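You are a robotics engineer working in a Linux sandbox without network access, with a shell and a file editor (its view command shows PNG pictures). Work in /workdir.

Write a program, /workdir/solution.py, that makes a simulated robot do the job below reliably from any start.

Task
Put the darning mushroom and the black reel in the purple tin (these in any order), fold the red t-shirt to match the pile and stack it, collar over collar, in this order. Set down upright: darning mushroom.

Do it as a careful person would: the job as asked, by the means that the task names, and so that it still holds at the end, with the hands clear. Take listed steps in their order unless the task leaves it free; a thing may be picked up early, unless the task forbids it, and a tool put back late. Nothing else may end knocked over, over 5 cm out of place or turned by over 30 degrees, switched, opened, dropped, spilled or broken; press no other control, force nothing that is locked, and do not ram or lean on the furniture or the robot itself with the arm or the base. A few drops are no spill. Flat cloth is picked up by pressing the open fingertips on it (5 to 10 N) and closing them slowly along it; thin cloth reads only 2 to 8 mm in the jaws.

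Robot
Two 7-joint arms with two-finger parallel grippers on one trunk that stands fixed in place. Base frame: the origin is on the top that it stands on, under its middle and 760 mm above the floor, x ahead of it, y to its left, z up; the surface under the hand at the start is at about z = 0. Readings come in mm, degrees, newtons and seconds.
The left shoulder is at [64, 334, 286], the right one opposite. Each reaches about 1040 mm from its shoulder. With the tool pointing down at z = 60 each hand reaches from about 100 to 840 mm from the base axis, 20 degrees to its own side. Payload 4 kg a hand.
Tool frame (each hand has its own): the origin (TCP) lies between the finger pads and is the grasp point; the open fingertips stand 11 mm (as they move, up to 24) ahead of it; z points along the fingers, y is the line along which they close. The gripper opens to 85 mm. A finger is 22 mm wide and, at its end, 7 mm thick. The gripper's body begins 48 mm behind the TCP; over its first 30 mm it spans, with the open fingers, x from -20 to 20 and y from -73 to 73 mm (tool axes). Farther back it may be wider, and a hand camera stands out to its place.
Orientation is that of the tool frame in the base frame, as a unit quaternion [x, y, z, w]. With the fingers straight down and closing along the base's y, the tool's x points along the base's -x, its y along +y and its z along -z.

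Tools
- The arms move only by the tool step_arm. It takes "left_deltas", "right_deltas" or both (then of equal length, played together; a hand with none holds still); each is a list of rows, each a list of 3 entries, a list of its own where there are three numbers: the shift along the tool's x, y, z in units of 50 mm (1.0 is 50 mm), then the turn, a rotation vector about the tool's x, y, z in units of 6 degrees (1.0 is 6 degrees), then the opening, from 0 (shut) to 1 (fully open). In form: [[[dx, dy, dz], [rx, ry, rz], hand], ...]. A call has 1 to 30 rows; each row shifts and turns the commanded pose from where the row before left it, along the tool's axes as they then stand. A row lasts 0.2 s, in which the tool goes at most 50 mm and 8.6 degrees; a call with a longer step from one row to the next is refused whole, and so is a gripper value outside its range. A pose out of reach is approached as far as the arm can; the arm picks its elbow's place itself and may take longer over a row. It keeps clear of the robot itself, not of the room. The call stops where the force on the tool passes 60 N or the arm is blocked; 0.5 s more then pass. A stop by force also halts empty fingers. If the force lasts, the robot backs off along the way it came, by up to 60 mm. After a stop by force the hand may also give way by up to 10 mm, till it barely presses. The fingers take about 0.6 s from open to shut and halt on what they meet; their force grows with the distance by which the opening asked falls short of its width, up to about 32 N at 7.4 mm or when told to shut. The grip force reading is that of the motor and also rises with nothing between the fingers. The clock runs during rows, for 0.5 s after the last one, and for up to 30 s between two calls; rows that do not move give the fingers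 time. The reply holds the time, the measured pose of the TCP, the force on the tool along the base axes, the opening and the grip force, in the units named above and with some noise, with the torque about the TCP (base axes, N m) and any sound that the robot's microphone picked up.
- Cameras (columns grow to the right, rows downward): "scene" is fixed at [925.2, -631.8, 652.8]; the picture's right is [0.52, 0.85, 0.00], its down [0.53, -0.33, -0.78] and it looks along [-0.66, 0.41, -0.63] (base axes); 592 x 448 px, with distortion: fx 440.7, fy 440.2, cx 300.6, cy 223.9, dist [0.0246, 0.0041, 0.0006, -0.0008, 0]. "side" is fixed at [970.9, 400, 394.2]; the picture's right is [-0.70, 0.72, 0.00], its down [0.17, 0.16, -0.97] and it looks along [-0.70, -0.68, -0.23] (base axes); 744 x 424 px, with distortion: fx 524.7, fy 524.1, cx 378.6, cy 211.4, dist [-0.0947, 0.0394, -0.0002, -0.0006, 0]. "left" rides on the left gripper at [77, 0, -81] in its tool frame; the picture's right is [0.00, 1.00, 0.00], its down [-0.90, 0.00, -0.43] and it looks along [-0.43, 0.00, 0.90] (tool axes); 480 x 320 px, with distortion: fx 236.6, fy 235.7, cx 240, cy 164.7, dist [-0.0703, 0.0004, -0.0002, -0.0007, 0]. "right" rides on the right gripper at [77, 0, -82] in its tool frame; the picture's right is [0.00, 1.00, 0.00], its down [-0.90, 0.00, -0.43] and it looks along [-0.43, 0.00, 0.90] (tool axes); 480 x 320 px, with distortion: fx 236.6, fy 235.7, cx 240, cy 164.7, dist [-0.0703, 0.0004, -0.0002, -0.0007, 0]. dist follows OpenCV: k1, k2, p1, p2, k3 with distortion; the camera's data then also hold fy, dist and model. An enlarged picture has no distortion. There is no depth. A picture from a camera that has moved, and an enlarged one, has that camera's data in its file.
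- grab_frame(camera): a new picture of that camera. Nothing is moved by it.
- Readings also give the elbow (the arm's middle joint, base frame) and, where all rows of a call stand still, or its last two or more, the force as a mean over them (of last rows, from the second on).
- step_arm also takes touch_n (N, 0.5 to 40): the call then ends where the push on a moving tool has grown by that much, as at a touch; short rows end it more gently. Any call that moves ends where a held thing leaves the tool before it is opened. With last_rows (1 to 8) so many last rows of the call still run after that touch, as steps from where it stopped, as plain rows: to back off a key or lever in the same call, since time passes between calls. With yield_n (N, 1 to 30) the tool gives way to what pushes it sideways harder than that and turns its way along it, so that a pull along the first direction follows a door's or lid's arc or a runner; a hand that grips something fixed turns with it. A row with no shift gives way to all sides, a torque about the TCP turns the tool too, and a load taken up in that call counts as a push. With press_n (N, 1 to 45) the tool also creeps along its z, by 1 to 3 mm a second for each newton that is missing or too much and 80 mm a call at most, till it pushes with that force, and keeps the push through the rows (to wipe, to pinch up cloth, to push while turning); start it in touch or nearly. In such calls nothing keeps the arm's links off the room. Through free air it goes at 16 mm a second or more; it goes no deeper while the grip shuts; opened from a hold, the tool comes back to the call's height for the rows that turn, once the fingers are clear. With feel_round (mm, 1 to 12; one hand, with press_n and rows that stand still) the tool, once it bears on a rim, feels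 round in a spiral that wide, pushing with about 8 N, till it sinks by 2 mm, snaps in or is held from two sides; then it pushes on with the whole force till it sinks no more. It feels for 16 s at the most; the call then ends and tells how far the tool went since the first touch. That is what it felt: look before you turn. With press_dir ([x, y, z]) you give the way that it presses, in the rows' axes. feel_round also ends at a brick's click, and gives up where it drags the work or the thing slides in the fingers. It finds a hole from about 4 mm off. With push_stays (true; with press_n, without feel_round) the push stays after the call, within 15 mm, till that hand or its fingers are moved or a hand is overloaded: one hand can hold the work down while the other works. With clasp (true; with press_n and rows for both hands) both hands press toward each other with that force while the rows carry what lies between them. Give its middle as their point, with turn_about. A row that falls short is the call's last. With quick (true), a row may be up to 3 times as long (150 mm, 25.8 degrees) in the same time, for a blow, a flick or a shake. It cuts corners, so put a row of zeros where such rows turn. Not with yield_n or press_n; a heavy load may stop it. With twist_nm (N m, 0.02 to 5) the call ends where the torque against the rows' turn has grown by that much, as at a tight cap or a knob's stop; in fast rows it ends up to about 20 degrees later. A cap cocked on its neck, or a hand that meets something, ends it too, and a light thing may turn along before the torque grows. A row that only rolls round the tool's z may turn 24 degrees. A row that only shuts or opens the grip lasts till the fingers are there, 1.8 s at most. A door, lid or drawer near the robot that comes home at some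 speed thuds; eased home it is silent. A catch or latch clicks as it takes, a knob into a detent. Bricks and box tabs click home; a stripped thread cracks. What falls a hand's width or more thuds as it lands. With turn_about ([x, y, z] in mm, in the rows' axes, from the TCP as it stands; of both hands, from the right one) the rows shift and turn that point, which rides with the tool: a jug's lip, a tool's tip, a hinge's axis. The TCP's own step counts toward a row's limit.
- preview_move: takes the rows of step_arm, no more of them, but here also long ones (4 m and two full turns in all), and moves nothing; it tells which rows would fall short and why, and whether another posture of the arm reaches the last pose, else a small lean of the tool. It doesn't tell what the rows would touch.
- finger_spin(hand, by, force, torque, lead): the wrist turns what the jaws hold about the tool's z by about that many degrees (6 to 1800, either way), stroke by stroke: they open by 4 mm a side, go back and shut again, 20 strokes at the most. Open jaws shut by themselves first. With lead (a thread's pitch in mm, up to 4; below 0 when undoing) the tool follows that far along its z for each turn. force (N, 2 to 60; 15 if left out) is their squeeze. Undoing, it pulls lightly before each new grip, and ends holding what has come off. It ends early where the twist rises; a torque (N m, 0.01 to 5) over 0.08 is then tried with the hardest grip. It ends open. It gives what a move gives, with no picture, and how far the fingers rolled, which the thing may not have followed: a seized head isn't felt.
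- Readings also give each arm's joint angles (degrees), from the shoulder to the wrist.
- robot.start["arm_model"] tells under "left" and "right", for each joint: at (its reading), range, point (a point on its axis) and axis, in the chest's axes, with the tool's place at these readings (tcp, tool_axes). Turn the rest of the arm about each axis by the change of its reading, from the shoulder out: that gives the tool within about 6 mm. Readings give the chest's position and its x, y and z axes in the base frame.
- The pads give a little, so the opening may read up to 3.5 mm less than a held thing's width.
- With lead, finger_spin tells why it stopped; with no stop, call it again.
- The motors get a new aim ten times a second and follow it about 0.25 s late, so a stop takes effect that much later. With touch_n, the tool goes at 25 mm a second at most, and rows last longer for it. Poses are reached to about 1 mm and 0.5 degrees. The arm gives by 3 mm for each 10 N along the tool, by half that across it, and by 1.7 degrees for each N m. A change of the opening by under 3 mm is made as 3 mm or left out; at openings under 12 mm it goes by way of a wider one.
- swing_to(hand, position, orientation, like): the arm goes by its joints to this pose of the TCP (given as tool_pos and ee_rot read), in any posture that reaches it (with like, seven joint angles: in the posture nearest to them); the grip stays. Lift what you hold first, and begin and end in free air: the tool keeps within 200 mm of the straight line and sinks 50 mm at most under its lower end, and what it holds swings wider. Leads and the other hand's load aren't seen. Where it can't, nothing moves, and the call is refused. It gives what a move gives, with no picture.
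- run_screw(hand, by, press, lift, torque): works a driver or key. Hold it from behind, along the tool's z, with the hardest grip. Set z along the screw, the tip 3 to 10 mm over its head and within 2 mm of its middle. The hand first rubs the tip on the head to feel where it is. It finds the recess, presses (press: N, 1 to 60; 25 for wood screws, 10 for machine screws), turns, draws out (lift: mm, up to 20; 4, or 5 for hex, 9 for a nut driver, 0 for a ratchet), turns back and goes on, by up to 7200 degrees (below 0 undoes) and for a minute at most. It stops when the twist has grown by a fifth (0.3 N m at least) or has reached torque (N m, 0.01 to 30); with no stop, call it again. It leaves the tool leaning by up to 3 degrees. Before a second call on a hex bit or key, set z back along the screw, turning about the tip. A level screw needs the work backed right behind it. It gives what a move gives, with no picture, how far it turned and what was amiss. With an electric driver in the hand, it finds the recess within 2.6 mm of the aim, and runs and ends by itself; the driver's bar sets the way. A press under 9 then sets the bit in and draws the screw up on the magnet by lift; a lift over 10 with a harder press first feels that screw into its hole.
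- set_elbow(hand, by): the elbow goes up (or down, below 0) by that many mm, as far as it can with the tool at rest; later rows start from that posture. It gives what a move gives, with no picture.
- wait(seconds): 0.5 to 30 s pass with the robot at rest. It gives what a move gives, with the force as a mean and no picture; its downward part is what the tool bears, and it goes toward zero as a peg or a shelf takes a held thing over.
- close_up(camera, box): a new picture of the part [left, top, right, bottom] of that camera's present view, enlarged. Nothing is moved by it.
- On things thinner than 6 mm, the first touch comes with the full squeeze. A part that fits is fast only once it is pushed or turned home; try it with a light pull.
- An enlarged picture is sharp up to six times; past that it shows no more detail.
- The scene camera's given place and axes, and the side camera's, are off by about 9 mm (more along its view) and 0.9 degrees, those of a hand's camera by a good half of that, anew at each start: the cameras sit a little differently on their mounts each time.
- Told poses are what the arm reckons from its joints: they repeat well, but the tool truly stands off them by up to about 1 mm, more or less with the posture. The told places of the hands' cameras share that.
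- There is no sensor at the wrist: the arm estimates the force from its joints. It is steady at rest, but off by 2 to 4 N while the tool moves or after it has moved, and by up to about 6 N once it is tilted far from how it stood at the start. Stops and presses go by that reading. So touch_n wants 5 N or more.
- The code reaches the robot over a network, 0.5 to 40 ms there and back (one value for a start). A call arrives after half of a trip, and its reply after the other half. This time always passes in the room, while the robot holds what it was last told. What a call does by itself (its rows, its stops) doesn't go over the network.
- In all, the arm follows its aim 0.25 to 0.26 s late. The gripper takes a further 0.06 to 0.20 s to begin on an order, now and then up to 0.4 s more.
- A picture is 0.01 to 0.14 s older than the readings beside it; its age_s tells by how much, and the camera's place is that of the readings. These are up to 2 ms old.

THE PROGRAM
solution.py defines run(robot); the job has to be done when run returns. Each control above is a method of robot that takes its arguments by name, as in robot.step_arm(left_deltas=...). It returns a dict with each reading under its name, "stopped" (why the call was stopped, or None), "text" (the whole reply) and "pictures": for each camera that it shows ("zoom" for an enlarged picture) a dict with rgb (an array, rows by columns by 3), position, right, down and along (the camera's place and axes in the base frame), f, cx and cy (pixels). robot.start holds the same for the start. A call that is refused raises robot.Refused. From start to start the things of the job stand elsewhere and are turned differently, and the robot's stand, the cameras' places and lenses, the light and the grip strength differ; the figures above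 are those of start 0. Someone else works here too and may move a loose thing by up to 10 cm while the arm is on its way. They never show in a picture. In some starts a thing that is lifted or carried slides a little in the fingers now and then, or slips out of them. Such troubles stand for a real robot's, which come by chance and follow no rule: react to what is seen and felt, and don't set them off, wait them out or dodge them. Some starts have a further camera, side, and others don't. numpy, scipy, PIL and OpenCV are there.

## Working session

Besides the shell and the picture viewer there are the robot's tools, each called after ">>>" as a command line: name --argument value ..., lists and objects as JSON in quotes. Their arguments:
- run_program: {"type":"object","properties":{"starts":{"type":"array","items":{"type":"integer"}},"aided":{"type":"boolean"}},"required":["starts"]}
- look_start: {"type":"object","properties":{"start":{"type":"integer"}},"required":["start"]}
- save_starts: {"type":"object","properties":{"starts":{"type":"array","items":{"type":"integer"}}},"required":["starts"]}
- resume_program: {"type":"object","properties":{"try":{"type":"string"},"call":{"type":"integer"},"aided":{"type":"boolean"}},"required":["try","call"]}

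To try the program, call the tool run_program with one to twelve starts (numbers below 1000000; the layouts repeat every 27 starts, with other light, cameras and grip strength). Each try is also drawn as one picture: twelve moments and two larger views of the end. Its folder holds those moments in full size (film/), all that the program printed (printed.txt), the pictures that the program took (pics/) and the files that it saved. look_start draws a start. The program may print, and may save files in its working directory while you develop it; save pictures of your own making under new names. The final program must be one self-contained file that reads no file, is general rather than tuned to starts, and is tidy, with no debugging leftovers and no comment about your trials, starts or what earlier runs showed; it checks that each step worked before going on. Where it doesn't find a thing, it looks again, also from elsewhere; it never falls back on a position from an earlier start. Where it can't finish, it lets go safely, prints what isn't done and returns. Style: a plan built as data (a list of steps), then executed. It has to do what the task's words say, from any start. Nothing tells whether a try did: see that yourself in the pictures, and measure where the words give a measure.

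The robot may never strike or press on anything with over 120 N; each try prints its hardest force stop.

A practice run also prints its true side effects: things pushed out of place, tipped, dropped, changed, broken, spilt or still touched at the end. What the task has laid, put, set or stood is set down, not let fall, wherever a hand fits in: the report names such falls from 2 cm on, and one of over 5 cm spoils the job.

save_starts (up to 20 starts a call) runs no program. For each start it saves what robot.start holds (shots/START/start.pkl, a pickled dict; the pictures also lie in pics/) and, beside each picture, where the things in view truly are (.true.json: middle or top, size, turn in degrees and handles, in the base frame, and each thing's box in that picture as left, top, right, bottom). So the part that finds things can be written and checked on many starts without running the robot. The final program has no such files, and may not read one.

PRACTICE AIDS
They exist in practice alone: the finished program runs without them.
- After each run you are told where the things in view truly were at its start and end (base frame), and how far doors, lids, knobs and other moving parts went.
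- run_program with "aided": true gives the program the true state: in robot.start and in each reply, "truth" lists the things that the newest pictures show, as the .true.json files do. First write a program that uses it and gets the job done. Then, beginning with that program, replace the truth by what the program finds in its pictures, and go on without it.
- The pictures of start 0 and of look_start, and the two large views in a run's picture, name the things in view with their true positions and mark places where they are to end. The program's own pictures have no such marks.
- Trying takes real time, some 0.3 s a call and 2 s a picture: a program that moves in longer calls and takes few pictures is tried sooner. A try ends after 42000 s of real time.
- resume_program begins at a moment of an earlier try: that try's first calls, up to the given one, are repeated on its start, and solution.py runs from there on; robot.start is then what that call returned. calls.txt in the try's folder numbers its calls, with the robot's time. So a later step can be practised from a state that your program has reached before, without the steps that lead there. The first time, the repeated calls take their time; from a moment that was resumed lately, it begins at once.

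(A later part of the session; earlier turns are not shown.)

View /workdir/view/a.png

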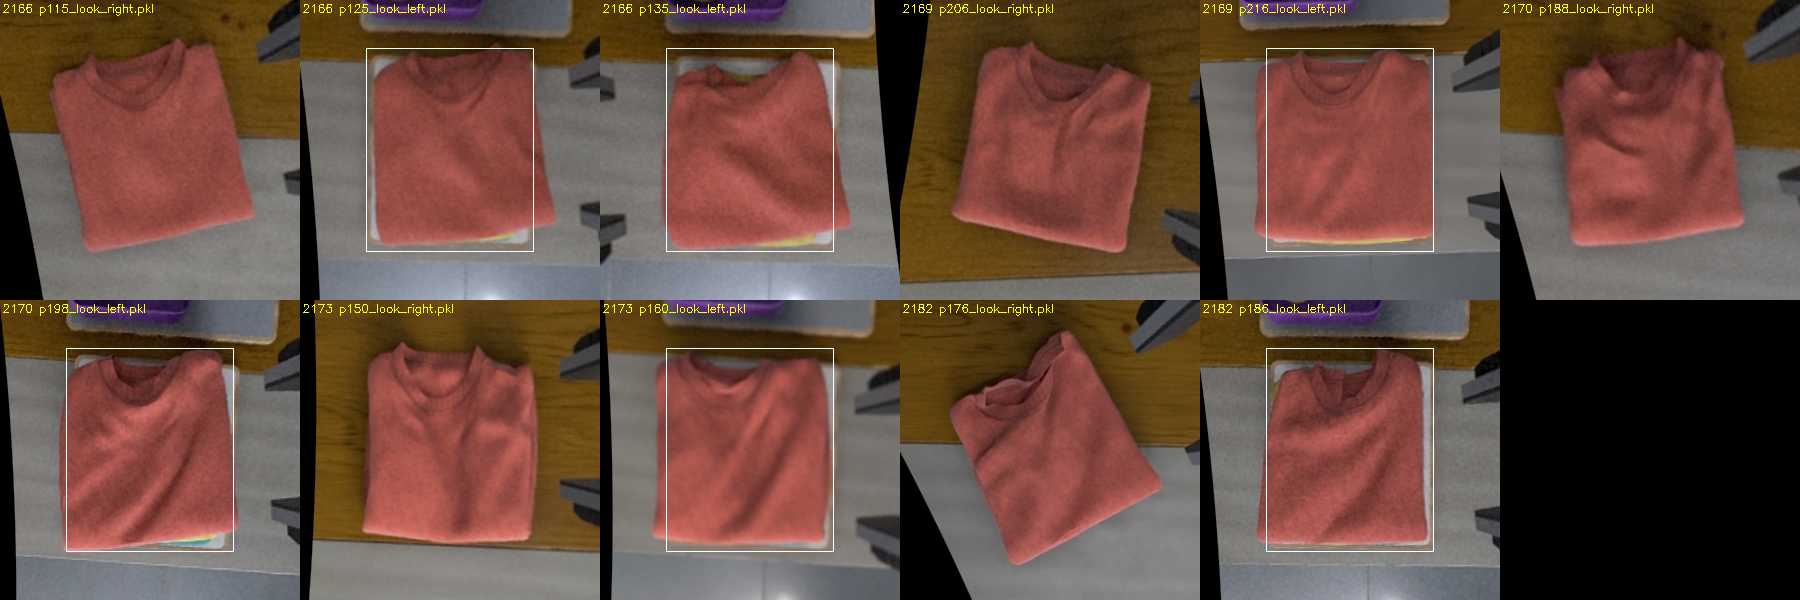

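```bash
cd /workdir && wc -l src/*.py && cat src/a_base.py src/b_arms.py
```

```text
   118 src/a_base.py
   382 src/b_arms.py
   270 src/c_sight.py
   153 src/d_shirt.py
   229 src/e_tin.py
    71 src/f_desk.py
   368 src/g_cloth.py
   288 src/h_spread.py
   205 src/i_fold.py
    76 src/j_job.py
  2160 total
"""Put the darning mushroom and the black reel in the purple tin, then fold the red t-shirt onto the pile.

Lengths are in mm and angles in degrees, in the robot's base frame. A hand's pose is the vector
(x, y, z, yaw, tilt_x, tilt_y, opening): the place of its shut fingertips, the heading of its camera
side, and the lean of its fingers from straight down.
"""
import itertools
import re
from contextlib import suppress
from dataclasses import dataclass, replace
from functools import partial

import cv2
import numpy as np
from scipy import ndimage, optimize
from scipy.spatial.transform import Rotation

HANDS = ("left", "right")
YAW, TILT, GAP = 3, slice(4, 6), 6
OPEN = 85.0


class Trouble(Exception):
    """A step did not go as planned."""


class Shortfall(Trouble):
    """An arm did not get to where it was sent."""


class Untidy(Trouble):
    """The shirt does not lie as a step needs it or should have left it."""


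# ---------------------------------------------------------------- geometry

def wrap(angle, period=360):
    return (angle + period / 2) % period - period / 2


def norm(v):
    return np.linalg.norm(v, axis=-1)


def unit(v):
    v = np.asarray(v, float)
    return v / np.maximum(norm(v), 1e-9)[..., None]


def dot(a, b):
    return np.sum(a * b, axis=-1)


def heading(v):
    return np.degrees(np.arctan2(v[..., 1], v[..., 0]))


def toward(angle):
    return np.stack([np.cos(np.radians(angle)), np.sin(np.radians(angle))], -1)


def left_of(v):
    return np.stack([-v[..., 1], v[..., 0]], -1)


def over(value, scale):
    """A penalty that is zero up to 0 and reaches one at the scale."""
    return (np.maximum(value, 0) / scale) ** 2


@dataclass
class Frame:
    """A place and a direction on the table; origin and axis may also be arrays of many."""
    origin: np.ndarray
    axis: np.ndarray

    def at(self, along, across=0.0):
        return self.origin + along * self.axis + across * left_of(self.axis)

    def turned(self, vector):
        return vector[0] * self.axis + vector[1] * left_of(self.axis)

    def local(self, points):
        offset = points - self.origin
        return np.stack([dot(offset, self.axis), dot(offset, left_of(self.axis))], -1)


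class Sheet:
    """A square raster on a level plane, with rows along x and columns along y."""

    def __init__(self, centre, half, step):
        self.corner, self.step = np.asarray(centre[:2], float) - half, step
        ticks = np.arange(0, 2 * half + step, step)
        self.points = self.corner + np.stack(np.meshgrid(ticks, ticks, indexing="ij"), -1)

    def read(self, image, points):
        index = np.rint((points - self.corner) / self.step).astype(int).clip(0, len(image) - 1)
        return image[index[..., 0], index[..., 1]]

    def fill(self, polygon):
        image = np.zeros(self.points.shape[:2], np.uint8)
        corners = (np.asarray(polygon) - self.corner)[:, ::-1] / self.step
        return cv2.fillPoly(image, [np.rint(corners * 16).astype(np.int32)], 1, shift=4) > 0

    def distance(self, mask):
        """Distance from the mask, negative inside it."""
        def depth(m):
            return cv2.distanceTransform(m.astype(np.uint8), cv2.DIST_L2, 5).clip(0, 1e4)
        return (depth(~mask) - depth(mask) + np.where(mask, 0.5, -0.5)) * self.step

    def outline(self, mask):
        contours = cv2.findContours(mask.astype(np.uint8), cv2.RETR_EXTERNAL, cv2.CHAIN_APPROX_NONE)[0]
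        return self.corner + self.step * max(contours, key=len)[:, 0, ::-1]

    def area(self, mask):
        return mask.sum() * self.step ** 2


# ---------------------------------------------------------------- the arms

UPPER_ARM, FOREARM, WRIST_TO_TCP, FINGERTIP = 421.0, 314.0, 310.0, 24.0
HAND_BALLS = np.array([
    (0, 0, 5, 16), (0, 0, -28, 26), (0, 42, -60, 28), (0, -42, -60, 28), (0, 0, -100, 42), (80, 0, -92, 25),
    (-50, 0, -112, 20), (56, 26, -152, 26), (56, -26, -152, 26), (0, 0, -155, 46), (0, 0, -210, 46),
    (0, 0, -260, 50), (0, 0, -310, 58)], float)
FOREARM_BALLS = np.array([(0.22, 52), (0.48, 58), (0.74, 68), (1.0, 80)])
UPPER_BALLS = np.array([(0.0, 60), (0.27, 60), (0.52, 66), (0.76, 72)])
RADII = np.r_[HAND_BALLS[:, 3], FOREARM_BALLS[:, 1], UPPER_BALLS[:, 1]]
TILT_CHANGES = np.array([t for t in itertools.product(np.arange(-77.0, 78, 7), repeat=2) if np.hypot(*t) < 80])
FEASIBLE, TRANSIT_HEIGHT, CLUTTER_HEIGHT, GIVE = 6.0, 180.0, 70.0, 0.3


def other_hand(hand):
    return HANDS[hand == "left"]


def tool_axes(yaw, tilts):
    tilts = np.atleast_2d(tilts)
    lean = Rotation.from_rotvec(np.c_[tilts[:, 1], -tilts[:, 0], np.zeros(len(tilts))], degrees=True)
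    c, s = toward(yaw)
    return lean.as_matrix() @ np.array([[c, s, 0], [s, -c, 0], [0, 0, -1]])


def axes_of(pose):
    return tool_axes(pose[YAW], pose[TILT])[0]


def tcp_of(pose):
    return pose[:3] - FINGERTIP * axes_of(pose)[:, 2]


def finger_length(gap):
    """How far the fingertips stand ahead of the TCP at this opening."""
    return FINGERTIP - 57 * (1 - np.sqrt(1 - ((gap / 2 - 5) / 57) ** 2))


def lean_of(pose):
    """How far the fingers lean about their closing line."""
    return pose[TILT] @ toward(pose[YAW])


def moved(pose, by=(0.0, 0.0), up=0.0, gap=None):
    return np.r_[pose[:2] + by, pose[2] + up, pose[3:6], pose[GAP] if gap is None else gap]


@dataclass
class Aim:
    """Where a hand has to be; the planner picks a tilt near the liked one, out of `tilts` if these are given."""
    point: np.ndarray
    yaw: float
    gap: float = 0.0
    liked: tuple = (0.0, 0.0)
    tilts: np.ndarray = None
    extra: np.ndarray = 0.0

    def choices(self):
        return self.liked + TILT_CHANGES if self.tilts is None else np.atleast_2d(self.tilts)

    def leans(self):
        return self.choices() @ toward(self.yaw)

    def steadied(self, pose, weight):
        """The aim with a cost for leaning otherwise than in this pose, and a smaller one for pitching."""
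        pitches = self.choices() @ toward(self.yaw + 90)
        return replace(self, extra=self.extra + weight * ((self.leans() - lean_of(pose)) ** 2 + pitches ** 2 / 4))

    def pose(self, index):
        point = self.point if self.point.ndim == 1 else self.point[index]
        return np.r_[point, self.yaw, self.choices()[index], self.gap]


class Planner:
    """Rates and chooses hand poses by the reach of the arms and by the room around them."""

    def __init__(self, start):
        self.shoulder = {}
        for hand in HANDS:
            joints = np.array(start["arm_model"][hand]["point"]) + start["chest position"]
            self.shoulder[hand] = np.r_[joints[0, :2], joints[1, 2]]
        self.columns = [(s[:2], 50.0, s[2] + 50) for s in self.shoulder.values()]
        self.columns += [(np.zeros(2), 60.0, 135.0), (np.zeros(2), 25.0, 1500.0)]
        self.heights = lambda points: CLUTTER_HEIGHT
        self.radii, self.levels = np.arange(10.0, 1300, 10), np.arange(0.0, 601, 50)
        radial = np.c_[np.arange(-45.0, 71, 5), np.zeros(24)]
        spots = np.stack(np.meshgrid(self.radii, [0.0], self.levels, indexing="ij"), -1)[:, 0, :, None]
        strain = self.posture(np.r_[0, 0, self.shoulder["left"][2]], spots, tool_axes(0, radial), 0)[0]
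        self.reach_table = (strain + (radial[:, 0] / 50) ** 2).min(-1)

    @staticmethod
    def posture(shoulder, point, axes, yaw):
        """Strain, elbow and wrist of an arm that holds its elbow up."""
        fingers = axes[..., 2]
        wrist = point - (FINGERTIP + WRIST_TO_TCP) * fingers
        span = wrist - shoulder
        length, radius = norm(span), norm(span[..., :2])
        out = unit(span * [1, 1, 0])
        reach = length.clip(120, UPPER_ARM + FOREARM - 1)
        rise = np.arctan2(span[..., 2], radius) + np.arccos(
            (UPPER_ARM ** 2 + reach ** 2 - FOREARM ** 2) / (2 * UPPER_ARM * reach))
        elbow = shoulder + UPPER_ARM * (np.cos(rise)[..., None] * out + np.sin(rise)[..., None] * [0, 0, 1])
        forearm = unit(wrist - elbow)
        hinge = unit(np.cross(forearm, fingers))
        bend = np.degrees(np.arccos(dot(forearm, fingers).clip(-1, 1)))
        swing = np.degrees(np.arccos(dot(hinge, np.cross([0, 0, 1], out)).clip(-1, 1)))
        roll = np.degrees(np.arctan2(dot(axes[..., 0], hinge), dot(axes[..., 0], np.cross(fingers, hinge))))
        turn = yaw - heading(span)
        roll = np.abs(turn + wrap(roll - turn))
        strain = (over(length - 680, 22) + over(length - 716, 4) + over(305 - length, 25) + over(200 - radius, 80)
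                  + over(bend - 100, 8) + over(30 - bend, 12) + over(swing - 50, 25) + over(roll - 140, 13))
        return strain, elbow, wrist

    def joints(self, hand, pose):
        """Rough joint angles of the posture in which the planner expects an arm to hold this pose."""
        shoulder, axes, sign = self.shoulder[hand], axes_of(pose), -1 if hand == "left" else 1
        _, elbow, wrist = self.posture(shoulder, pose[:3], axes, pose[YAW])
        links = unit([(0, 0, 1), elbow - shoulder, wrist - elbow, axes[:, 2]])
        lift, elbow_bend, wrist_bend = np.degrees(np.arccos(dot(links[1:], links[:-1])))
        plane, lift = heading(wrist - shoulder), lift * np.sign((elbow - shoulder)[:2] @ (wrist - shoulder)[:2])
        return [sign * plane, lift, 0, elbow_bend, 0, wrist_bend, sign * np.clip(pose[YAW] - plane, -170, 170)]

    def reach(self, hand, points, z):
        """A quick rating of many places for one hand, whose arm has to pass the pole and the other arm's foot."""
        shoulder, column = self.shoulder[hand][:2], self.reach_table[:, np.abs(self.levels - z).argmin()]
        span = points - shoulder
        nearest = shoulder + span * (dot(-shoulder, span) / dot(span, span)).clip(0, 1)[..., None]
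        return (np.interp(norm(span), self.radii, column) + over(125 - norm(nearest), 25)
                + over(260 - norm(points - self.shoulder[other_hand(hand)][:2]), 50))

    def reach_of_either(self, points):
        return np.minimum(*(self.reach(hand, points, 0) for hand in HANDS))

    def reach_of_both(self, left, right, z=0):
        """A quick rating of many pairs of places, which also keeps the arms from crossing."""
        from_left, from_right = (unit((left + right) / 2 - self.shoulder[hand][:2]) for hand in HANDS)
        crossing = np.abs(wrap(heading(left - right) - heading(from_right - from_left)))
        return self.reach("left", left, z) + self.reach("right", right, z) + over(crossing - 35, 28)

    def bearing(self, hand, point):
        return heading(np.asarray(point)[:2] - self.shoulder[hand][:2])

    def options(self, hand, aim):
        """For each tilt that an aim leaves to choose, the balls that make up the arm and the cost."""
        tilts = aim.choices()
        axes, shoulder = tool_axes(aim.yaw, tilts), self.shoulder[hand]
        cost, elbow, wrist = self.posture(shoulder, aim.point, axes, aim.yaw)
        balls = np.concatenate([
            aim.point[..., None, :] + (HAND_BALLS[:, :3] - [0, 0, FINGERTIP]) @ axes.transpose(0, 2, 1),
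            wrist[:, None] + FOREARM_BALLS[:, :1] * (elbow - wrist)[:, None],
            shoulder + UPPER_BALLS[:, :1] * (elbow - shoulder)[:, None]], 1)
        for centre, radius, top in self.columns:
            part = slice(-len(UPPER_BALLS) if np.allclose(centre, shoulder[:2]) else None)
            room = np.hypot((norm(balls[:, part, :2] - centre) - radius).clip(0), (balls[:, part, 2] - top).clip(0))
            cost = cost + over(30 - (room - RADII[part]).min(1), 10)
        part = slice(2, len(HAND_BALLS) + 2)
        cost = cost + over(10 - (balls[:, part, 2] - RADII[part] - self.heights(balls[:, part, :2])).min(1), 6)
        return balls, cost + aim.extra + (norm(tilts - aim.liked) / 50) ** 2 + over(norm(tilts) - 78, 3)

    @staticmethod
    def clash(balls, others, margin=42):
        squares = dot(balls, balls)[..., None] + dot(others, others) - 2 * balls @ others.T
        room = np.sqrt(squares.clip(0)) - RADII[:, None] - RADII
        return over(margin - room.min((1, 2)), margin / 3.2)

    def balls(self, hand, pose):
        return self.options(hand, Aim(pose[:3], pose[YAW], tilts=pose[TILT]))[0][0]

    def fit(self, aims, standing=None):
        """Poses for the aimed hands and their cost, with any other hand standing where it is."""
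        options = {hand: self.options(hand, aim) for hand, aim in aims.items()}
        pick = {hand: cost.argmin() for hand, (_, cost) in options.items()}
        balls = {hand: self.balls(hand, pose) for hand, pose in (standing or {}).items() if hand not in aims}
        balls.update({hand: options[hand][0][pick[hand]] for hand in aims})
        clash = self.clash(balls["left"][None], balls["right"])[0] if len(balls) == 2 else 0.0
        for weight in (0.03, 0.2, 1.0) if clash > 0.05 else ():
            for hand, (shapes, cost) in options.items():
                clashes = self.clash(shapes, balls[other_hand(hand)])
                pick[hand] = (cost + weight * clashes).argmin()
                balls[hand], clash = shapes[pick[hand]], clashes[pick[hand]]
        poses = {hand: aim.pose(pick[hand]) for hand, aim in aims.items()}
        return poses, clash + sum(options[hand][1][pick[hand]] for hand in aims)

    def raised(self, hand, pose):
        """The pose lifted into free air."""
        if pose[2] >= TRANSIT_HEIGHT:
            return pose
        return self.fit({hand: Aim(np.r_[pose[:2], TRANSIT_HEIGHT], pose[YAW], pose[GAP], pose[TILT])})[0][hand]

    def ease(self, start, waypoints):
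        """The way with poses put in whose tilts keep the arms in reach and apart."""
        way = []
        for end in waypoints:
            change = {hand: pose - start[hand] for hand, pose in end.items()}
            count = 2 + int(max(max(norm(d[:3]) / 110, abs(d[YAW]) / 45) for d in change.values()))
            for share in np.arange(1, count) / count:
                midway = {hand: start[hand] + share * d for hand, d in change.items()}
                way.append(self.fit({h: Aim(p[:3], p[YAW], p[GAP], p[TILT]) for h, p in midway.items()}, start)[0])
            way.append(end)
            start = {**start, **end}
        return way

    def rests(self, hand, gap):
        """Raised poses ahead of a hand's own shoulder."""
        return [self.fit({hand: Aim(np.r_[self.shoulder[hand][:2] + radius * toward(angle), 420], angle, gap)})[0][hand]
                for angle in np.arange(-45.0, 46, 15) for radius in (380, 500)]

    def aside(self, hand, pose, others, sight=None):
        """The nearest pose that keeps a hand from the other arm's poses and from a camera's lines of sight."""
        poses = [self.raised(hand, pose)] + self.rests(hand, pose[GAP])
        balls = np.array([self.balls(hand, rest) for rest in poses])
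        cost = norm(np.array(poses)[:, :3] - pose[:3]) / 500
        cost += 4 * np.max([self.clash(balls, self.balls(other_hand(hand), other), 80) for other in others], 0)
        if sight is not None:
            room = norm(balls[:, :, None] - sight) - RADII[:, None]
            cost += over(35 - room.min((1, 2)), 20)
        return poses[cost.argmin()]

    def routes(self, start, goal):
        """Lists of (hand, pose) that take the hands to the goal one at a time, those with most room first."""
        def crowding(legs):
            poses, worst = dict(start), 0.0
            for hand, pose in legs:
                other = self.balls(other_hand(hand), poses[other_hand(hand)])
                sweep = np.array([self.balls(hand, midway) for midway in np.linspace(poses[hand], pose, 6)[1:]])
                worst, poses[hand] = max(worst, self.clash(sweep, other).max()), pose
            return worst + 2 * len(legs)

        routes = [[(hand, goal[hand]) for hand in order] for order in itertools.permutations(goal)]
        for hand in goal:
            other = other_hand(hand)
            rests = self.rests(other, start[other][GAP])
            rest = self.aside(other, rests[len(rests) // 2], [start[hand], goal[hand]])
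            routes.append([(other, rest), (hand, goal[hand]), (other, goal.get(other, start[other]))])
        return sorted(routes, key=crowding)


class Arms:
    """Moves the hands through poses and tells when they do not get there."""

    def __init__(self, robot, planner):
        self.robot, self.planner, self.reply = robot, planner, robot.start
        self.pose = {}
        self.accept_measured()

    def measured(self, hand, near_yaw=None):
        axes = Rotation.from_quat(self.reply[hand + "_ee_rot"]).as_matrix()
        point = self.reply[hand + "_tool_pos"] + FINGERTIP * axes[:, 2]
        tilt = unit(axes[:2, 2]) * np.degrees(np.arccos(np.clip(-axes[2, 2], -1, 1)))
        yaw = -heading(axes[:, 0] @ tool_axes(0, tilt)[0])
        near_yaw = self.planner.bearing(hand, point) if near_yaw is None else near_yaw
        return np.r_[point, near_yaw + wrap(yaw - near_yaw), tilt, self.gap(hand)]

    def accept_measured(self):
        for hand in HANDS:
            old = self.pose.get(hand)
            pose = self.measured(hand, None if old is None else old[YAW])
            self.pose[hand] = pose if old is None else moved(pose, gap=old[GAP])

    def gap(self, hand):
        return float(self.reply[hand + "_finger_gap"])

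    def force(self, hand):
        return np.array(self.reply[hand + "_ft_force"], float)

    def now(self, hand):
        return moved(self.measured(hand, self.pose[hand][YAW]), gap=self.pose[hand][GAP])

    def commanded(self, hand):
        """The pose last sent, or the measured one if the hand is farther off than its load explains."""
        shift, turn = self.row(self.pose[hand], self.now(hand))
        astray = max(norm(shift), 1.5 * norm(turn)) > 2.5 + 0.4 * norm(self.force(hand))
        return self.now(hand) if astray else self.pose[hand]

    @staticmethod
    def row(before, after):
        axes = axes_of(before)
        return ((tcp_of(after) - tcp_of(before)) @ axes,
                Rotation.from_matrix(axes.T @ axes_of(after)).as_rotvec(degrees=True))

    def travel(self, goal, later=(), sight=None):
        """Goes through free air; a hand with no goal makes room for this and the later poses of the other."""
        if len(goal) == 1:
            (hand, pose), = goal.items()
            idle = other_hand(hand)
            rest = self.planner.aside(idle, self.pose[idle], [pose] + [poses[hand] for poses in later], sight)
            goal = goal if np.allclose(rest, self.pose[idle]) else {**goal, idle: rest}
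        low = {hand: self.planner.raised(hand, self.pose[hand]) for hand in HANDS if self.pose[hand][2] < 140}
        if low:
            with suppress(Shortfall):
                self.move(low)
        for legs in self.planner.routes(self.pose, {hand: self.planner.raised(hand, goal[hand]) for hand in goal}):
            if all(self.swing(hand, pose) or self.slide(hand, pose) for hand, pose in legs):
                break
        else:
            raise Shortfall("there is no free way for the arms")
        if not all(np.allclose(pose, self.pose[hand]) for hand, pose in goal.items()):
            self.move(goal)

    def swing(self, hand, pose):
        """Takes a hand to a pose by its joints; tells whether the arm found a way."""
        try:
            self.reply = self.robot.swing_to(
                hand=hand, position=tcp_of(pose).tolist(), like=list(map(float, self.planner.joints(hand, pose))),
                orientation=Rotation.from_matrix(axes_of(pose)).as_quat().tolist())
        except self.robot.Refused:
            return False
        self.pose[hand] = moved(pose, gap=self.pose[hand][GAP])
        if self.reply["stopped"]:
            self.accept_measured()
            raise Trouble(self.reply["stopped"])
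        return True

    def slide(self, hand, pose):
        """Takes a hand to a pose in a straight line, if nothing of the robot is in the way; tells whether it did."""
        way = self.planner.ease(self.pose, [{hand: pose}])
        return self.can_follow(way) and self.move(*way)

    def can_follow(self, waypoints):
        """Whether the arms, as they now stand, would get through these waypoints with a slight shortfall at most."""
        track = [waypoints[k] for k in np.unique(np.linspace(0, len(waypoints) - 1, 30).round().astype(int))]
        try:
            text = self.robot.preview_move(**self.deltas(track, limited=False))["text"]
        except self.robot.Refused:
            return True
        shortfalls = re.findall(r"row ([\d, ]+)\(.*?short by ([\d.]+) mm and ([\d.]+) degrees", text)
        return all(rows.count(",") < 3 and float(mm) < 12 and float(degrees) < 10 for rows, mm, degrees in shortfalls)

    def carry(self, waypoints, step=40.0):
        self.move(*self.planner.ease(self.pose, waypoints), step=step)

    def come_down(self, poses):
        """Lowers the hands slowly to these poses, or till they bear on something."""
        if not self.move(poses, step=5, touch_n=10) and len(poses) > 1:
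            for hand in [hand for hand in poses if self.force(hand)[2] < 6]:
                self.move({hand: poses[hand]}, step=5, touch_n=10)

    def shift(self, hands, by=(0.0, 0.0), up=0.0, gap=None, **options):
        return self.move({hand: moved(self.pose[hand], by, up, gap) for hand in hands}, **options)

    def rows(self, start, end, step, least):
        """Poses from start to end, so close together that each is one row."""
        count = least
        while True:
            leg = [{h: start[h] + (end[h] - start[h]) * k / count for h in start} for k in range(count + 1)]
            steps = [self.row(a[h], b[h]) for a, b in zip(leg, leg[1:]) for h in start]
            excess = max(max(norm(shift) / step, norm(turn) / 8.2) for shift, turn in steps)
            if excess <= 1:
                return leg[1:]
            count = max(count + 1, int(count * excess))

    def move(self, *waypoints, step=46.0, rows=1, **options):
        """Runs through waypoints ({hand: pose}); returns False if a touch that was asked for ended it."""
        hands = [hand for hand in HANDS if any(hand in waypoint for waypoint in waypoints)]
        track = [{hand: self.pose[hand] for hand in hands}]
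        for waypoint in waypoints:
            track += self.rows(track[-1], {**track[-1], **waypoint}, step, rows)
        for part in np.array_split(np.array(track[1:]), -(-(len(track) - 1) // 30)):
            self.reply = self.robot.step_arm(**self.deltas(part), **options)
            self.pose.update(part[-1])
            if self.reply["stopped"]:
                self.accept_measured()
                if "touch_n" in options:
                    return False
                raise Trouble(self.reply["stopped"])
            if max(norm(self.now(hand)[:3] - self.pose[hand][:3]) for hand in hands) > 25:
                self.accept_measured()
                raise Shortfall("a hand did not reach its pose")
        return True

    def deltas(self, track, limited=True):
        """The rows of a call that leads through these poses."""
        deltas = {}
        for hand in track[0]:
            poses = [self.commanded(hand)] + [poses[hand] for poses in track]
            deltas[hand + "_deltas"] = [
                [list(shift / max(50.0, limited * norm(shift) * 1.004)),
                 list(turn / max(6.0, limited * norm(turn) / 1.425)), float(np.clip(after[GAP] / OPEN, 0, 1))]
                for (shift, turn), after in zip(map(self.row, poses, poses[1:]), poses[1:])]
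        return deltas
```

```bash
cd /workdir && cat src/c_sight.py src/d_shirt.py
```

```text
# ---------------------------------------------------------------- sight

class View:
    """A picture with its camera; `hidden` marks the pixels that the robot itself covers."""

    def __init__(self, picture, gains=1.0):
        self.rgb = (picture["rgb"] * gains).astype(np.float32)
        self.position = np.array(picture["position"], float)
        self.axes = np.array([picture[name] for name in ("right", "down", "along")], float)
        self.focal = np.array([picture["f"], picture.get("fy", picture["f"])], float)
        self.centre = np.array([picture["cx"], picture["cy"]], float)
        self.lens = np.array(picture.get("dist") if picture.get("dist") is not None else np.zeros(5), float)
        self.hidden = np.zeros(self.rgb.shape[:2], np.uint8)

    def project(self, points):
        """Pixels of points, far outside the picture for those that the lens does not see."""
        local = (points - self.position) @ self.axes.T
        depth = np.maximum(local[..., 2], 1.0)
        x, y = local[..., 0] / depth, local[..., 1] / depth
        square = np.minimum(x * x + y * y, 2.5)
        k1, k2, p1, p2, k3 = self.lens
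        scale = 1 + square * (k1 + square * (k2 + square * k3))
        bent = np.stack([x * scale + 2 * p1 * x * y + p2 * (square + 2 * x * x),
                         y * scale + p1 * (square + 2 * y * y) + 2 * p2 * x * y], -1)
        return (bent * self.focal + self.centre).clip(-4000, 4000)

    def hide_balls(self, balls, radii):
        height, width = self.hidden.shape
        pixels = np.stack(np.meshgrid(np.arange(1.5, width, 4), np.arange(1.5, height, 4)), -1)
        matrix = np.array([[self.focal[0], 0, self.centre[0]], [0, self.focal[1], self.centre[1]], [0, 0, 1]])
        flat = cv2.undistortPoints(pixels.reshape(-1, 1, 2), matrix, self.lens)[:, 0]
        offsets = balls - self.position
        along = (unit(np.c_[flat, np.ones(len(flat))] @ self.axes) @ offsets.T).clip(0)
        covered = (dot(offsets, offsets) - along ** 2 < radii ** 2).any(1).reshape(pixels.shape[:2])
        self.hidden |= cv2.resize(covered.astype(np.uint8), (width, height), interpolation=cv2.INTER_NEAREST)

    def hide_fingers(self, pose):
        half, tip = pose[GAP] / 2, finger_length(pose[GAP])
        for side in (1, -1):
            corners = np.array([(x * width, side * y, z) for x in (1, -1) for width, y, z in (
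                (14, half - 3, tip + 4), (14, half + 12, tip + 4), (15, half - 3, tip - 42),
                (17, half + 24, tip - 36), (22, 0, -52), (22, 76, -45), (22, 76, -75), (22, 0, -75))])
            pixels = self.project(tcp_of(pose) + corners @ axes_of(pose).T)
            cv2.fillConvexPoly(self.hidden, cv2.convexHull(pixels.astype(np.int32)), 1)

    def from_above(self, sheet, z):
        """The picture laid on the level z, and where that level is in sight."""
        pixels = self.project(np.dstack([sheet.points, np.full(sheet.points.shape[:2], z)])).astype(np.float32)
        seen = cv2.remap(1 - self.hidden, pixels, None, cv2.INTER_NEAREST, borderValue=0) > 0
        return cv2.remap(self.rgb, pixels, None, cv2.INTER_LINEAR, borderMode=cv2.BORDER_REPLICATE), seen


def tints(rgb):
    """Log ratios red to green and green to blue, and the brightness."""
    smooth = cv2.GaussianBlur(rgb.astype(np.float32), (0, 0), 0.8) + 3
    log = np.log(smooth)
    return log[..., 0] - log[..., 1], log[..., 1] - log[..., 2], smooth.max(-1)


def between(value, low, high):
    return (value > low) & (value < high)


def white_gains(rgb):
    """Gains for red, green and blue that make the greyish parts of a picture grey."""
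    warm, yellow, bright = tints(rgb)
    greyish = between(warm, -0.16, 0.2) & between(yellow, -0.16, 0.24) & (bright > 45)
    return np.exp([-np.median(warm[greyish]), 0, np.median(yellow[greyish])]) if greyish.any() else 1.0


def is_red(rgb):
    warm, yellow, bright = tints(rgb)
    return (warm > 0.48) & between(yellow, -0.2, 0.46) & (bright > 24)


def is_purple(rgb):
    warm, yellow, _ = tints(rgb)
    return (warm > 0.15) & (yellow < -0.45)


def is_yellow(rgb):
    warm, yellow, bright = tints(rgb)
    return between(warm, -0.02, 0.25) & between(yellow, 0.5, 1.15) & (bright > 0.55 * np.median(bright))


def is_pale_wood(rgb):
    warm, yellow, bright = tints(rgb)
    return between(warm, 0.12, 0.42) & between(yellow, 0.1, 0.46) & (bright > 25)


def table_tops(rgb):
    """Masks of the two kinds of table top: brown wood and plain grey."""
    warm, yellow, bright = tints(rgb)
    wood = between(warm, 0.18, 0.8) & (yellow > 0.18)
    return wood, between(warm, -0.1, 0.22) & between(yellow, -0.12, 0.36) & (bright > 0.45 * np.median(bright))


def largest(mask):
    labels, count = ndimage.label(mask)
    return labels == 1 + np.bincount(labels.ravel())[1:].argmax() if count else mask


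def disc(radius):
    return cv2.getStructuringElement(cv2.MORPH_ELLIPSE, (2 * int(radius) + 1,) * 2)


def opened(mask, radius):
    return cv2.morphologyEx(mask.astype(np.uint8), cv2.MORPH_OPEN, disc(radius)) > 0


def closed(mask, radius):
    return cv2.morphologyEx(mask.astype(np.uint8), cv2.MORPH_CLOSE, disc(radius)) > 0


def silhouette(views, sheet, z, colour):
    """The largest shape of that colour on the level z; each view fills in what those before it do not see."""
    mask = np.zeros(sheet.points.shape[:2], bool)
    known = mask.copy()
    for view in views:
        rgb, seen = view.from_above(sheet, z)
        mask |= colour(rgb) & seen & ~known
        known |= seen
    return ndimage.binary_fill_holes(largest(opened(mask, 1))), known


def rectangle(sheet, mask):
    """The frame of the smallest rectangle round a mask, with its axis along the longer side, and its size."""
    centre, size, angle = cv2.minAreaRect(sheet.points[mask].astype(np.float32))
    return Frame(np.array(centre), toward(angle + 90 * (size[1] > size[0]))), np.array([max(size), min(size)])


def convex_hull(points):
    return cv2.convexHull(points.astype(np.float32))[:, 0]


def corners_of(frame, length, width):
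    return np.array([frame.at(u * length / 2, v * width / 2) for u, v in ((1, 1), (-1, 1), (-1, -1), (1, -1))])


def camera_offset(views, gaps, pose):
    """How far a hand's camera sits from its told place, in tool axes, by two views of the fingers at these gaps."""
    probes = np.array([
        (11, side * (gap / 2 + across), finger_length(gap) - back, inside)
        for gap in gaps for side in (1, -1) for inside in (1, -1) for place in (1, 2.5, 4, 5.5)
        for depth in (0.6, 1.7, 3.2) for across, back in ((place, inside * depth), (7 - inside * depth, place))])
    change = np.log(views[0].rgb + 12) - np.log(views[1].rgb + 12)
    change = cv2.GaussianBlur(change - np.median(change[:150], (0, 1)), (0, 0), 0.6)
    fingers, axes = cv2.GaussianBlur((norm(change) / 0.42).clip(0, 1), (0, 0), 0.7), axes_of(pose)

    def misfit(offset):
        pixels = views[0].project(tcp_of(pose) + (probes[:, :3] - offset[..., None, :]) @ axes.T)
        return -ndimage.map_coordinates(fingers, np.moveaxis(pixels[..., ::-1], -1, 0), order=1) @ probes[:, 3]

    offsets = np.array(list(itertools.product(np.arange(-22.5, 23, 1.5), repeat=3)))
    guess = offsets[np.concatenate([misfit(part) for part in np.array_split(offsets, 31)]).argmin()]
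    fit = optimize.minimize(misfit, guess, method="Nelder-Mead",
                            options={"initial_simplex": guess + np.r_[np.zeros((1, 3)), np.eye(3)], "xatol": 0.05})
    return fit.x if -fit.fun > 0.1 * len(probes) else np.zeros(3)


class Eyes:
    """Takes pictures, and brings a hand's camera to where it sees well."""

    def __init__(self, robot, arms):
        self.robot, self.arms, self.planner = robot, arms, arms.planner
        self.fixed = [camera for camera in robot.start["pictures"] if camera not in HANDS]
        self.gains = {camera: white_gains(picture["rgb"]) for camera, picture in robot.start["pictures"].items()}
        self.offsets, self.mounts = {hand: np.zeros(3) for hand in HANDS}, {}

    def calibrate(self):
        """Finds where each hand's camera sits by watching its own fingers close."""
        views, gaps = [], []
        for gap in (OPEN, 40):
            self.arms.shift(HANDS, gap=gap, rows=2)
            self.arms.shift(HANDS, gap=gap)
            views.append({hand: self.view(hand) for hand in HANDS})
            gaps.append({hand: self.arms.gap(hand) for hand in HANDS})
        for hand in HANDS:
            view, pose = views[1][hand], self.arms.now(hand)
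            offset = camera_offset([both[hand] for both in views], [both[hand] for both in gaps], pose)
            self.offsets[hand] += offset
            self.mounts[hand] = (view.position - pose[:3]) @ axes_of(pose) + offset, view.axes @ axes_of(pose)

    def view(self, camera):
        return self.prepared(camera, self.robot.grab_frame(camera=camera)["pictures"][camera])

    def close_up(self, camera, view, points):
        """An enlarged picture of the part of a view that holds these points."""
        pixels, size = view.project(points), np.array(view.rgb.shape[1::-1])
        half = np.clip((np.ptp(pixels, axis=0) / size).max(), 1 / 6, 0.98) * size / 2
        middle = np.clip((pixels.min(0) + pixels.max(0)) / 2, half, size - half)
        box = [int(value) for value in np.r_[middle - half, middle + half]]
        return self.prepared(camera, self.robot.close_up(camera=camera, box=box)["pictures"]["zoom"])

    def prepared(self, camera, picture):
        view = View(picture, self.gains[camera])
        if camera in HANDS:
            view.position += axes_of(self.arms.now(camera)) @ self.offsets[camera]
        for hand in HANDS:
            pose, first = self.arms.now(hand), len(HAND_BALLS) * (hand == camera)
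            view.hide_balls(self.planner.balls(hand, pose)[first:], RADII[first:])
            if hand == camera:
                view.hide_fingers(moved(pose, gap=self.arms.gap(hand)))
        return view

    def vantages(self, hand, points, heights):
        """For each yaw, the cost and the pose that sees these points best."""
        (mount, lens), centre, now = self.mounts[hand], points.mean(0), self.arms.pose[hand]
        rays = np.array([np.r_[radius * toward(angle), -height] for height in heights
                         for radius in (0, 60, 130, 210, 300) for angle in np.arange(0, 360, 30 if radius else 360)])
        leans = unit(rays[:, :2]) * np.degrees(np.arctan2(norm(rays[:, :2]), -rays[:, 2]))[:, None]
        for yaw in self.planner.bearing(hand, centre) + np.arange(-105, 106, 15):
            tilts = leans + 13 * toward(yaw)
            axes = tool_axes(yaw, tilts)
            aim = Aim(centre - rays - axes @ mount, yaw, max(now[GAP], 40), tilts, tilts)
            local = (points - centre + rays[:, None]) @ axes @ lens.T
            column, row = local[..., 0] / local[..., 2], local[..., 1] / local[..., 2]
            unseen = (np.abs(column) - 0.9).clip(0) + (-row - 0.62).clip(0) + (row - 0.14).clip(0)
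            balls, cost = self.planner.options(hand, aim)
            cost += over(200 - norm(balls[..., :2] - self.planner.shoulder[other_hand(hand)][:2]).min(1), 50)
            cost = (cost + 80 * unseen.mean(1) + (norm(leans) / 22) ** 2
                    - rays[:, 2] / 150 + norm(aim.point - now[:3]) / 900 + abs(yaw - now[YAW]) / 200)
            yield cost.min(), hand, aim.pose(cost.argmin())

    def overlook(self, points, heights):
        """Moves the better hand over these points; gives the hand and its view."""
        _, hand, pose = min((option for hand in HANDS for option in self.vantages(hand, points, heights)),
                            key=lambda option: option[0])
        camera = pose[:3] + axes_of(pose) @ self.mounts[hand][0]
        sight = np.concatenate([points + share * (camera - points) for share in np.arange(0.2, 1, 0.1)])
        with suppress(Shortfall):
            self.arms.travel({hand: pose}, sight=sight)
        return hand, self.view(hand)

    def search(self, colour, z, area):
        """The rough place of a coloured thing of about that area, from where the cameras are or from elsewhere."""
        sheet = Sheet((400, 0), 700, 5.0)
        places = itertools.product((350, 620), (0, -330, 330))
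        for view in itertools.chain(map(self.view, self.fixed[:1] + list(HANDS)), (
                self.overlook(at_level(ring(np.array(place), 200), 0), (560,))[1] for place in places)):
            mask = silhouette([view], sheet, z, colour)[0]
            if sheet.area(mask) > 0.35 * area:
                return sheet.points[mask].mean(0)
        raise Trouble("a thing of the job is nowhere to be seen")

    def inspect(self, colour, z, area, expected, heights=(360, 440, 520, 600)):
        """The whole shape of a coloured thing from above: the hand that saw it, its view, the raster and the mask."""
        for attempt in range(4):
            centre = (expected.min(0) + expected.max(0)) / 2
            hand, view = self.overlook(at_level(expected + (30 + 15 * attempt) * unit(expected - centre), z), heights)
            sheet = Sheet(centre, 440, 2.0)
            mask, known = silhouette([view], sheet, z, colour)
            if sheet.area(mask) < 0.3 * area:
                expected = ring(self.search(colour, z, area), 150)
            elif attempt == 3 or known[ndimage.binary_dilation(mask, iterations=4)].all():
                return hand, view, sheet, mask
            else:
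                outline = sheet.outline(mask)
                expected = outline[::len(outline) // 14]
        raise Trouble("a thing of the job is nowhere to be seen")


def at_level(points, z):
    return np.c_[points, np.full(len(points), z)]


def ring(centre, radius, count=10):
    return centre + radius * toward(np.arange(count) * 360 / count)


# ---------------------------------------------------------------- the shirt

def mirrored(half):
    half = np.array(half, float)
    return np.r_[half, half[::-1] * [1, -1]]


# Landmarks of one half of the flat shirt: along it from the hem, and across from its middle.
HEM, ARMPIT, CUFF_FOOT, CUFF_TOP = (0, 158), (266, 160), (256, 200), (335, 248)
SHOULDER, NECK, NAPE = (392, 165), (440, 54), (423, 0)
PATTERN = mirrored([HEM, ARMPIT, CUFF_FOOT, CUFF_TOP, SHOULDER, NECK, (426, 28), NAPE])
TUCKED_PATTERN = mirrored([(22, 150), (266, 154), (266, 182), (355, 186), (384, 160), (434, 54), (420, 28)])
PATTERN_SHEET = Sheet((200, 0), 520, 2.0)
SHIRT_AREA = PATTERN_SHEET.area(PATTERN_SHEET.fill(PATTERN))
SHIRT_MIDDLE = np.array([230.0, 0.0])
CORNERS = {(name, side): np.array(place, float) * [1, side]
           for name, place in (("hem", HEM), ("cuff", CUFF_TOP)) for side in (1, -1)}
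CORNER_INWARD = {(name, side): unit(way) * [1, side]
                 for name, way in (("hem", (1, -1)), ("cuff", (-0.1, -1))) for side in (1, -1)}
SHOULDER_FOLDS = [((along, 200), (along, -200)) for along in (320, 350, 385)]
SLANTING_FOLDS = [((0, -150), (325, 225)), ((0, -150), (190, 160)), ((0, 165), (430, 95))]


class Lie:
    """A way for the shirt to lie: flat, or with all that is beyond a fold turned in, and its sleeves out or tucked."""

    def __init__(self, fold=None, side=1):
        sheet, self.folded, self.level = PATTERN_SHEET, fold is not None, fold in SHOULDER_FOLDS
        beyond = np.full(sheet.points.shape[:2], -np.inf)
        if self.folded:
            start, end = np.array(fold, float)
            beyond = Frame(start, unit(end - start)).local(sheet.points * [1, side])[..., 1]
        most, least = sheet.fill(PATTERN) & (beyond < 10), sheet.fill(TUCKED_PATTERN) & (beyond < -10)
        self.errors = np.maximum(sheet.distance(most), -sheet.distance(least)).clip(0, 30)
        self.middle = sheet.points[most].mean(0)
        self.corners = [corner for corner, place in CORNERS.items() if sheet.read(beyond, place) < 45]

    def misfit(self, frame, points):
        return PATTERN_SHEET.read(self.errors, frame.local(points)).mean(-1) + 0.5 * self.folded


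LIES = [Lie(), *map(Lie, SHOULDER_FOLDS), *(Lie(fold, side) for fold in SLANTING_FOLDS for side in (1, -1))]


@dataclass
class Tip:
    """A place on the cloth's outline; `share` is how much of the ground around it is cloth."""
    point: np.ndarray
    inward: np.ndarray
    share: float


class Cloth:
    """The shirt as seen from above."""

    def __init__(self, sheet, mask, rgb):
        self.sheet, self.mask, self.rgb = sheet, mask, rgb
        self.points = sheet.points[mask]
        self.centre = self.points.mean(0)
        self.outline = sheet.outline(mask)
        self.spread = sheet.area(mask) / SHIRT_AREA
        self.distances = sheet.distance(mask)

    def distance(self, points):
        return self.sheet.read(self.distances, points)

    def tip_at(self, point, radius=35.0):
        around = self.points[norm(self.points - point) < radius]
        return Tip(point, unit(around.mean(0) - point), len(around) * self.sheet.step ** 2 / (np.pi * radius ** 2))

    def tips(self):
        """The corners of the outline, the sharpest first."""
        around = disc(35 / self.sheet.step).astype(np.float32)
        share = self.sheet.read(cv2.filter2D(self.mask.astype(np.float32), -1, around / around.sum()), self.outline)
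        tips = []
        for index in np.argsort(share):
            if (share[index] < 0.45 or not tips) and all(norm(self.outline[index] - tip.point) > 45 for tip in tips):
                tips.append(self.tip_at(self.outline[index]))
        return tips

    def fit(self, lie):
        """The misfit and the frame with which that lie explains the outline best."""
        points = self.outline[::max(1, len(self.outline) // 140)]

        def misfit(middle, angle):
            return lie.misfit(Frame(Frame(middle[..., None, :], toward(angle)).at(*-lie.middle), toward(angle)), points)

        middles = self.centre + list(itertools.product(np.arange(-24.0, 25, 8), repeat=2))
        angles = np.arange(0.0, 360, 5)
        costs = np.array([misfit(middles, angle) for angle in angles])
        guesses = [np.r_[middles[costs[k].argmin()], angles[k]] for k in np.argsort(costs.min(1))[:2]]
        best = min((optimize.minimize(lambda p: misfit(p[:2], p[2]), guess, method="Nelder-Mead", options={
            "initial_simplex": guess + np.r_[np.zeros((1, 3)), np.diag([6.0, 6.0, 2.0])], "xatol": 0.3, "fatol": 1e-2})
            for guess in guesses), key=lambda fit: fit.fun)
        return best.fun, Frame(Frame(best.x[:2], toward(best.x[2])).at(*-lie.middle), toward(best.x[2]))

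    def recognise(self):
        """The lie that explains the outline best and its frame, or None for both."""
        fits = [(*self.fit(lie), lie) for lie in LIES] if self.spread > 0.5 else []
        misfit, frame, lie = min(fits, key=lambda fit: fit[0], default=(np.inf, None, None))
        return (lie, frame) if misfit < 9.5 else (None, None)

    def corners(self, lie, frame):
        """The tips that lie where the shirt has its corners; for one that is turned in, the nearest edge."""
        found, tips = {}, self.tips()
        for corner in lie.corners:
            place, inward = frame.at(*CORNERS[corner]), frame.turned(CORNER_INWARD[corner])
            near = [tip for tip in tips if norm(tip.point - place) < 62 and tip.inward @ inward > 0.5]
            distances = norm(self.outline - place)
            if near:
                found[corner] = min(near, key=lambda tip: norm(tip.point - place) + 200 * tip.share)
            elif distances.min() < 80:
                found[corner] = self.tip_at(self.outline[distances.argmin()])
        return found

    def ridges(self):
        """The share of the cloth that is lighter or darker than its surroundings."""
        light, inside = np.log(self.rgb.sum(-1) + 9), (self.distances < -4).astype(np.float32)
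        fine, coarse = (cv2.GaussianBlur(light * inside, (0, 0), blur)
                        / cv2.GaussianBlur(inside, (0, 0), blur).clip(1e-3) for blur in (2, 15))
        return (np.abs(fine - coarse)[self.distances < -12] > 0.08).mean()

    def roughness(self, frame):
        """Under 1 for a shirt that lies flat and smooth in this frame."""
        errors = PATTERN_SHEET.read(LIES[0].errors, frame.local(self.outline))
        return max(errors.mean() / 2, np.percentile(errors, 96) / 13, self.ridges() / 0.24)

    def extent(self, frame):
        """The least and the greatest place that the cloth covers along and across a frame."""
        return np.percentile(frame.local(self.outline), [1, 99], axis=0)


def neckline(view, nape, z, colour):
    """How clearly a close view shows the seam of a front neckline behind this frame, which points out of the neck."""
    sheet = Sheet(nape.at(-35), 130, 1.0)
    rgb, seen = view.from_above(sheet, z)
    light = cv2.GaussianBlur(np.log(rgb.sum(-1) + 9), (0, 0), 1.1)
    inside = sheet.distance(ndimage.binary_fill_holes(closed(colour(rgb), 3)) & seen) < -22

    def shifted(image, by):
        return cv2.warpAffine(image, np.c_[np.eye(2), -by[::-1]], image.shape, borderMode=cv2.BORDER_REPLICATE)

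    normals, seams = toward(heading(-nape.axis) + np.arange(-50, 51, 25)), []
    for normal in normals:
        smooth = np.mean([shifted(light, along * left_of(normal)) for along in np.arange(-9, 10, 1.5)], 0)
        seam = np.minimum(shifted(smooth, 5 * normal), shifted(smooth, -5 * normal)) - smooth
        seams.append(ndimage.maximum_filter(seam * inside, 7))
    near = norm(sheet.points - nape.at(-50)) < 42
    arcs = ([shifted(seam, radius * (normal + nape.axis)) for seam, normal in zip(seams, normals)]
            for radius in (38, 46, 55, 66))
    return max(np.sort(arc, 0)[1][near].max() for arc in arcs)
```

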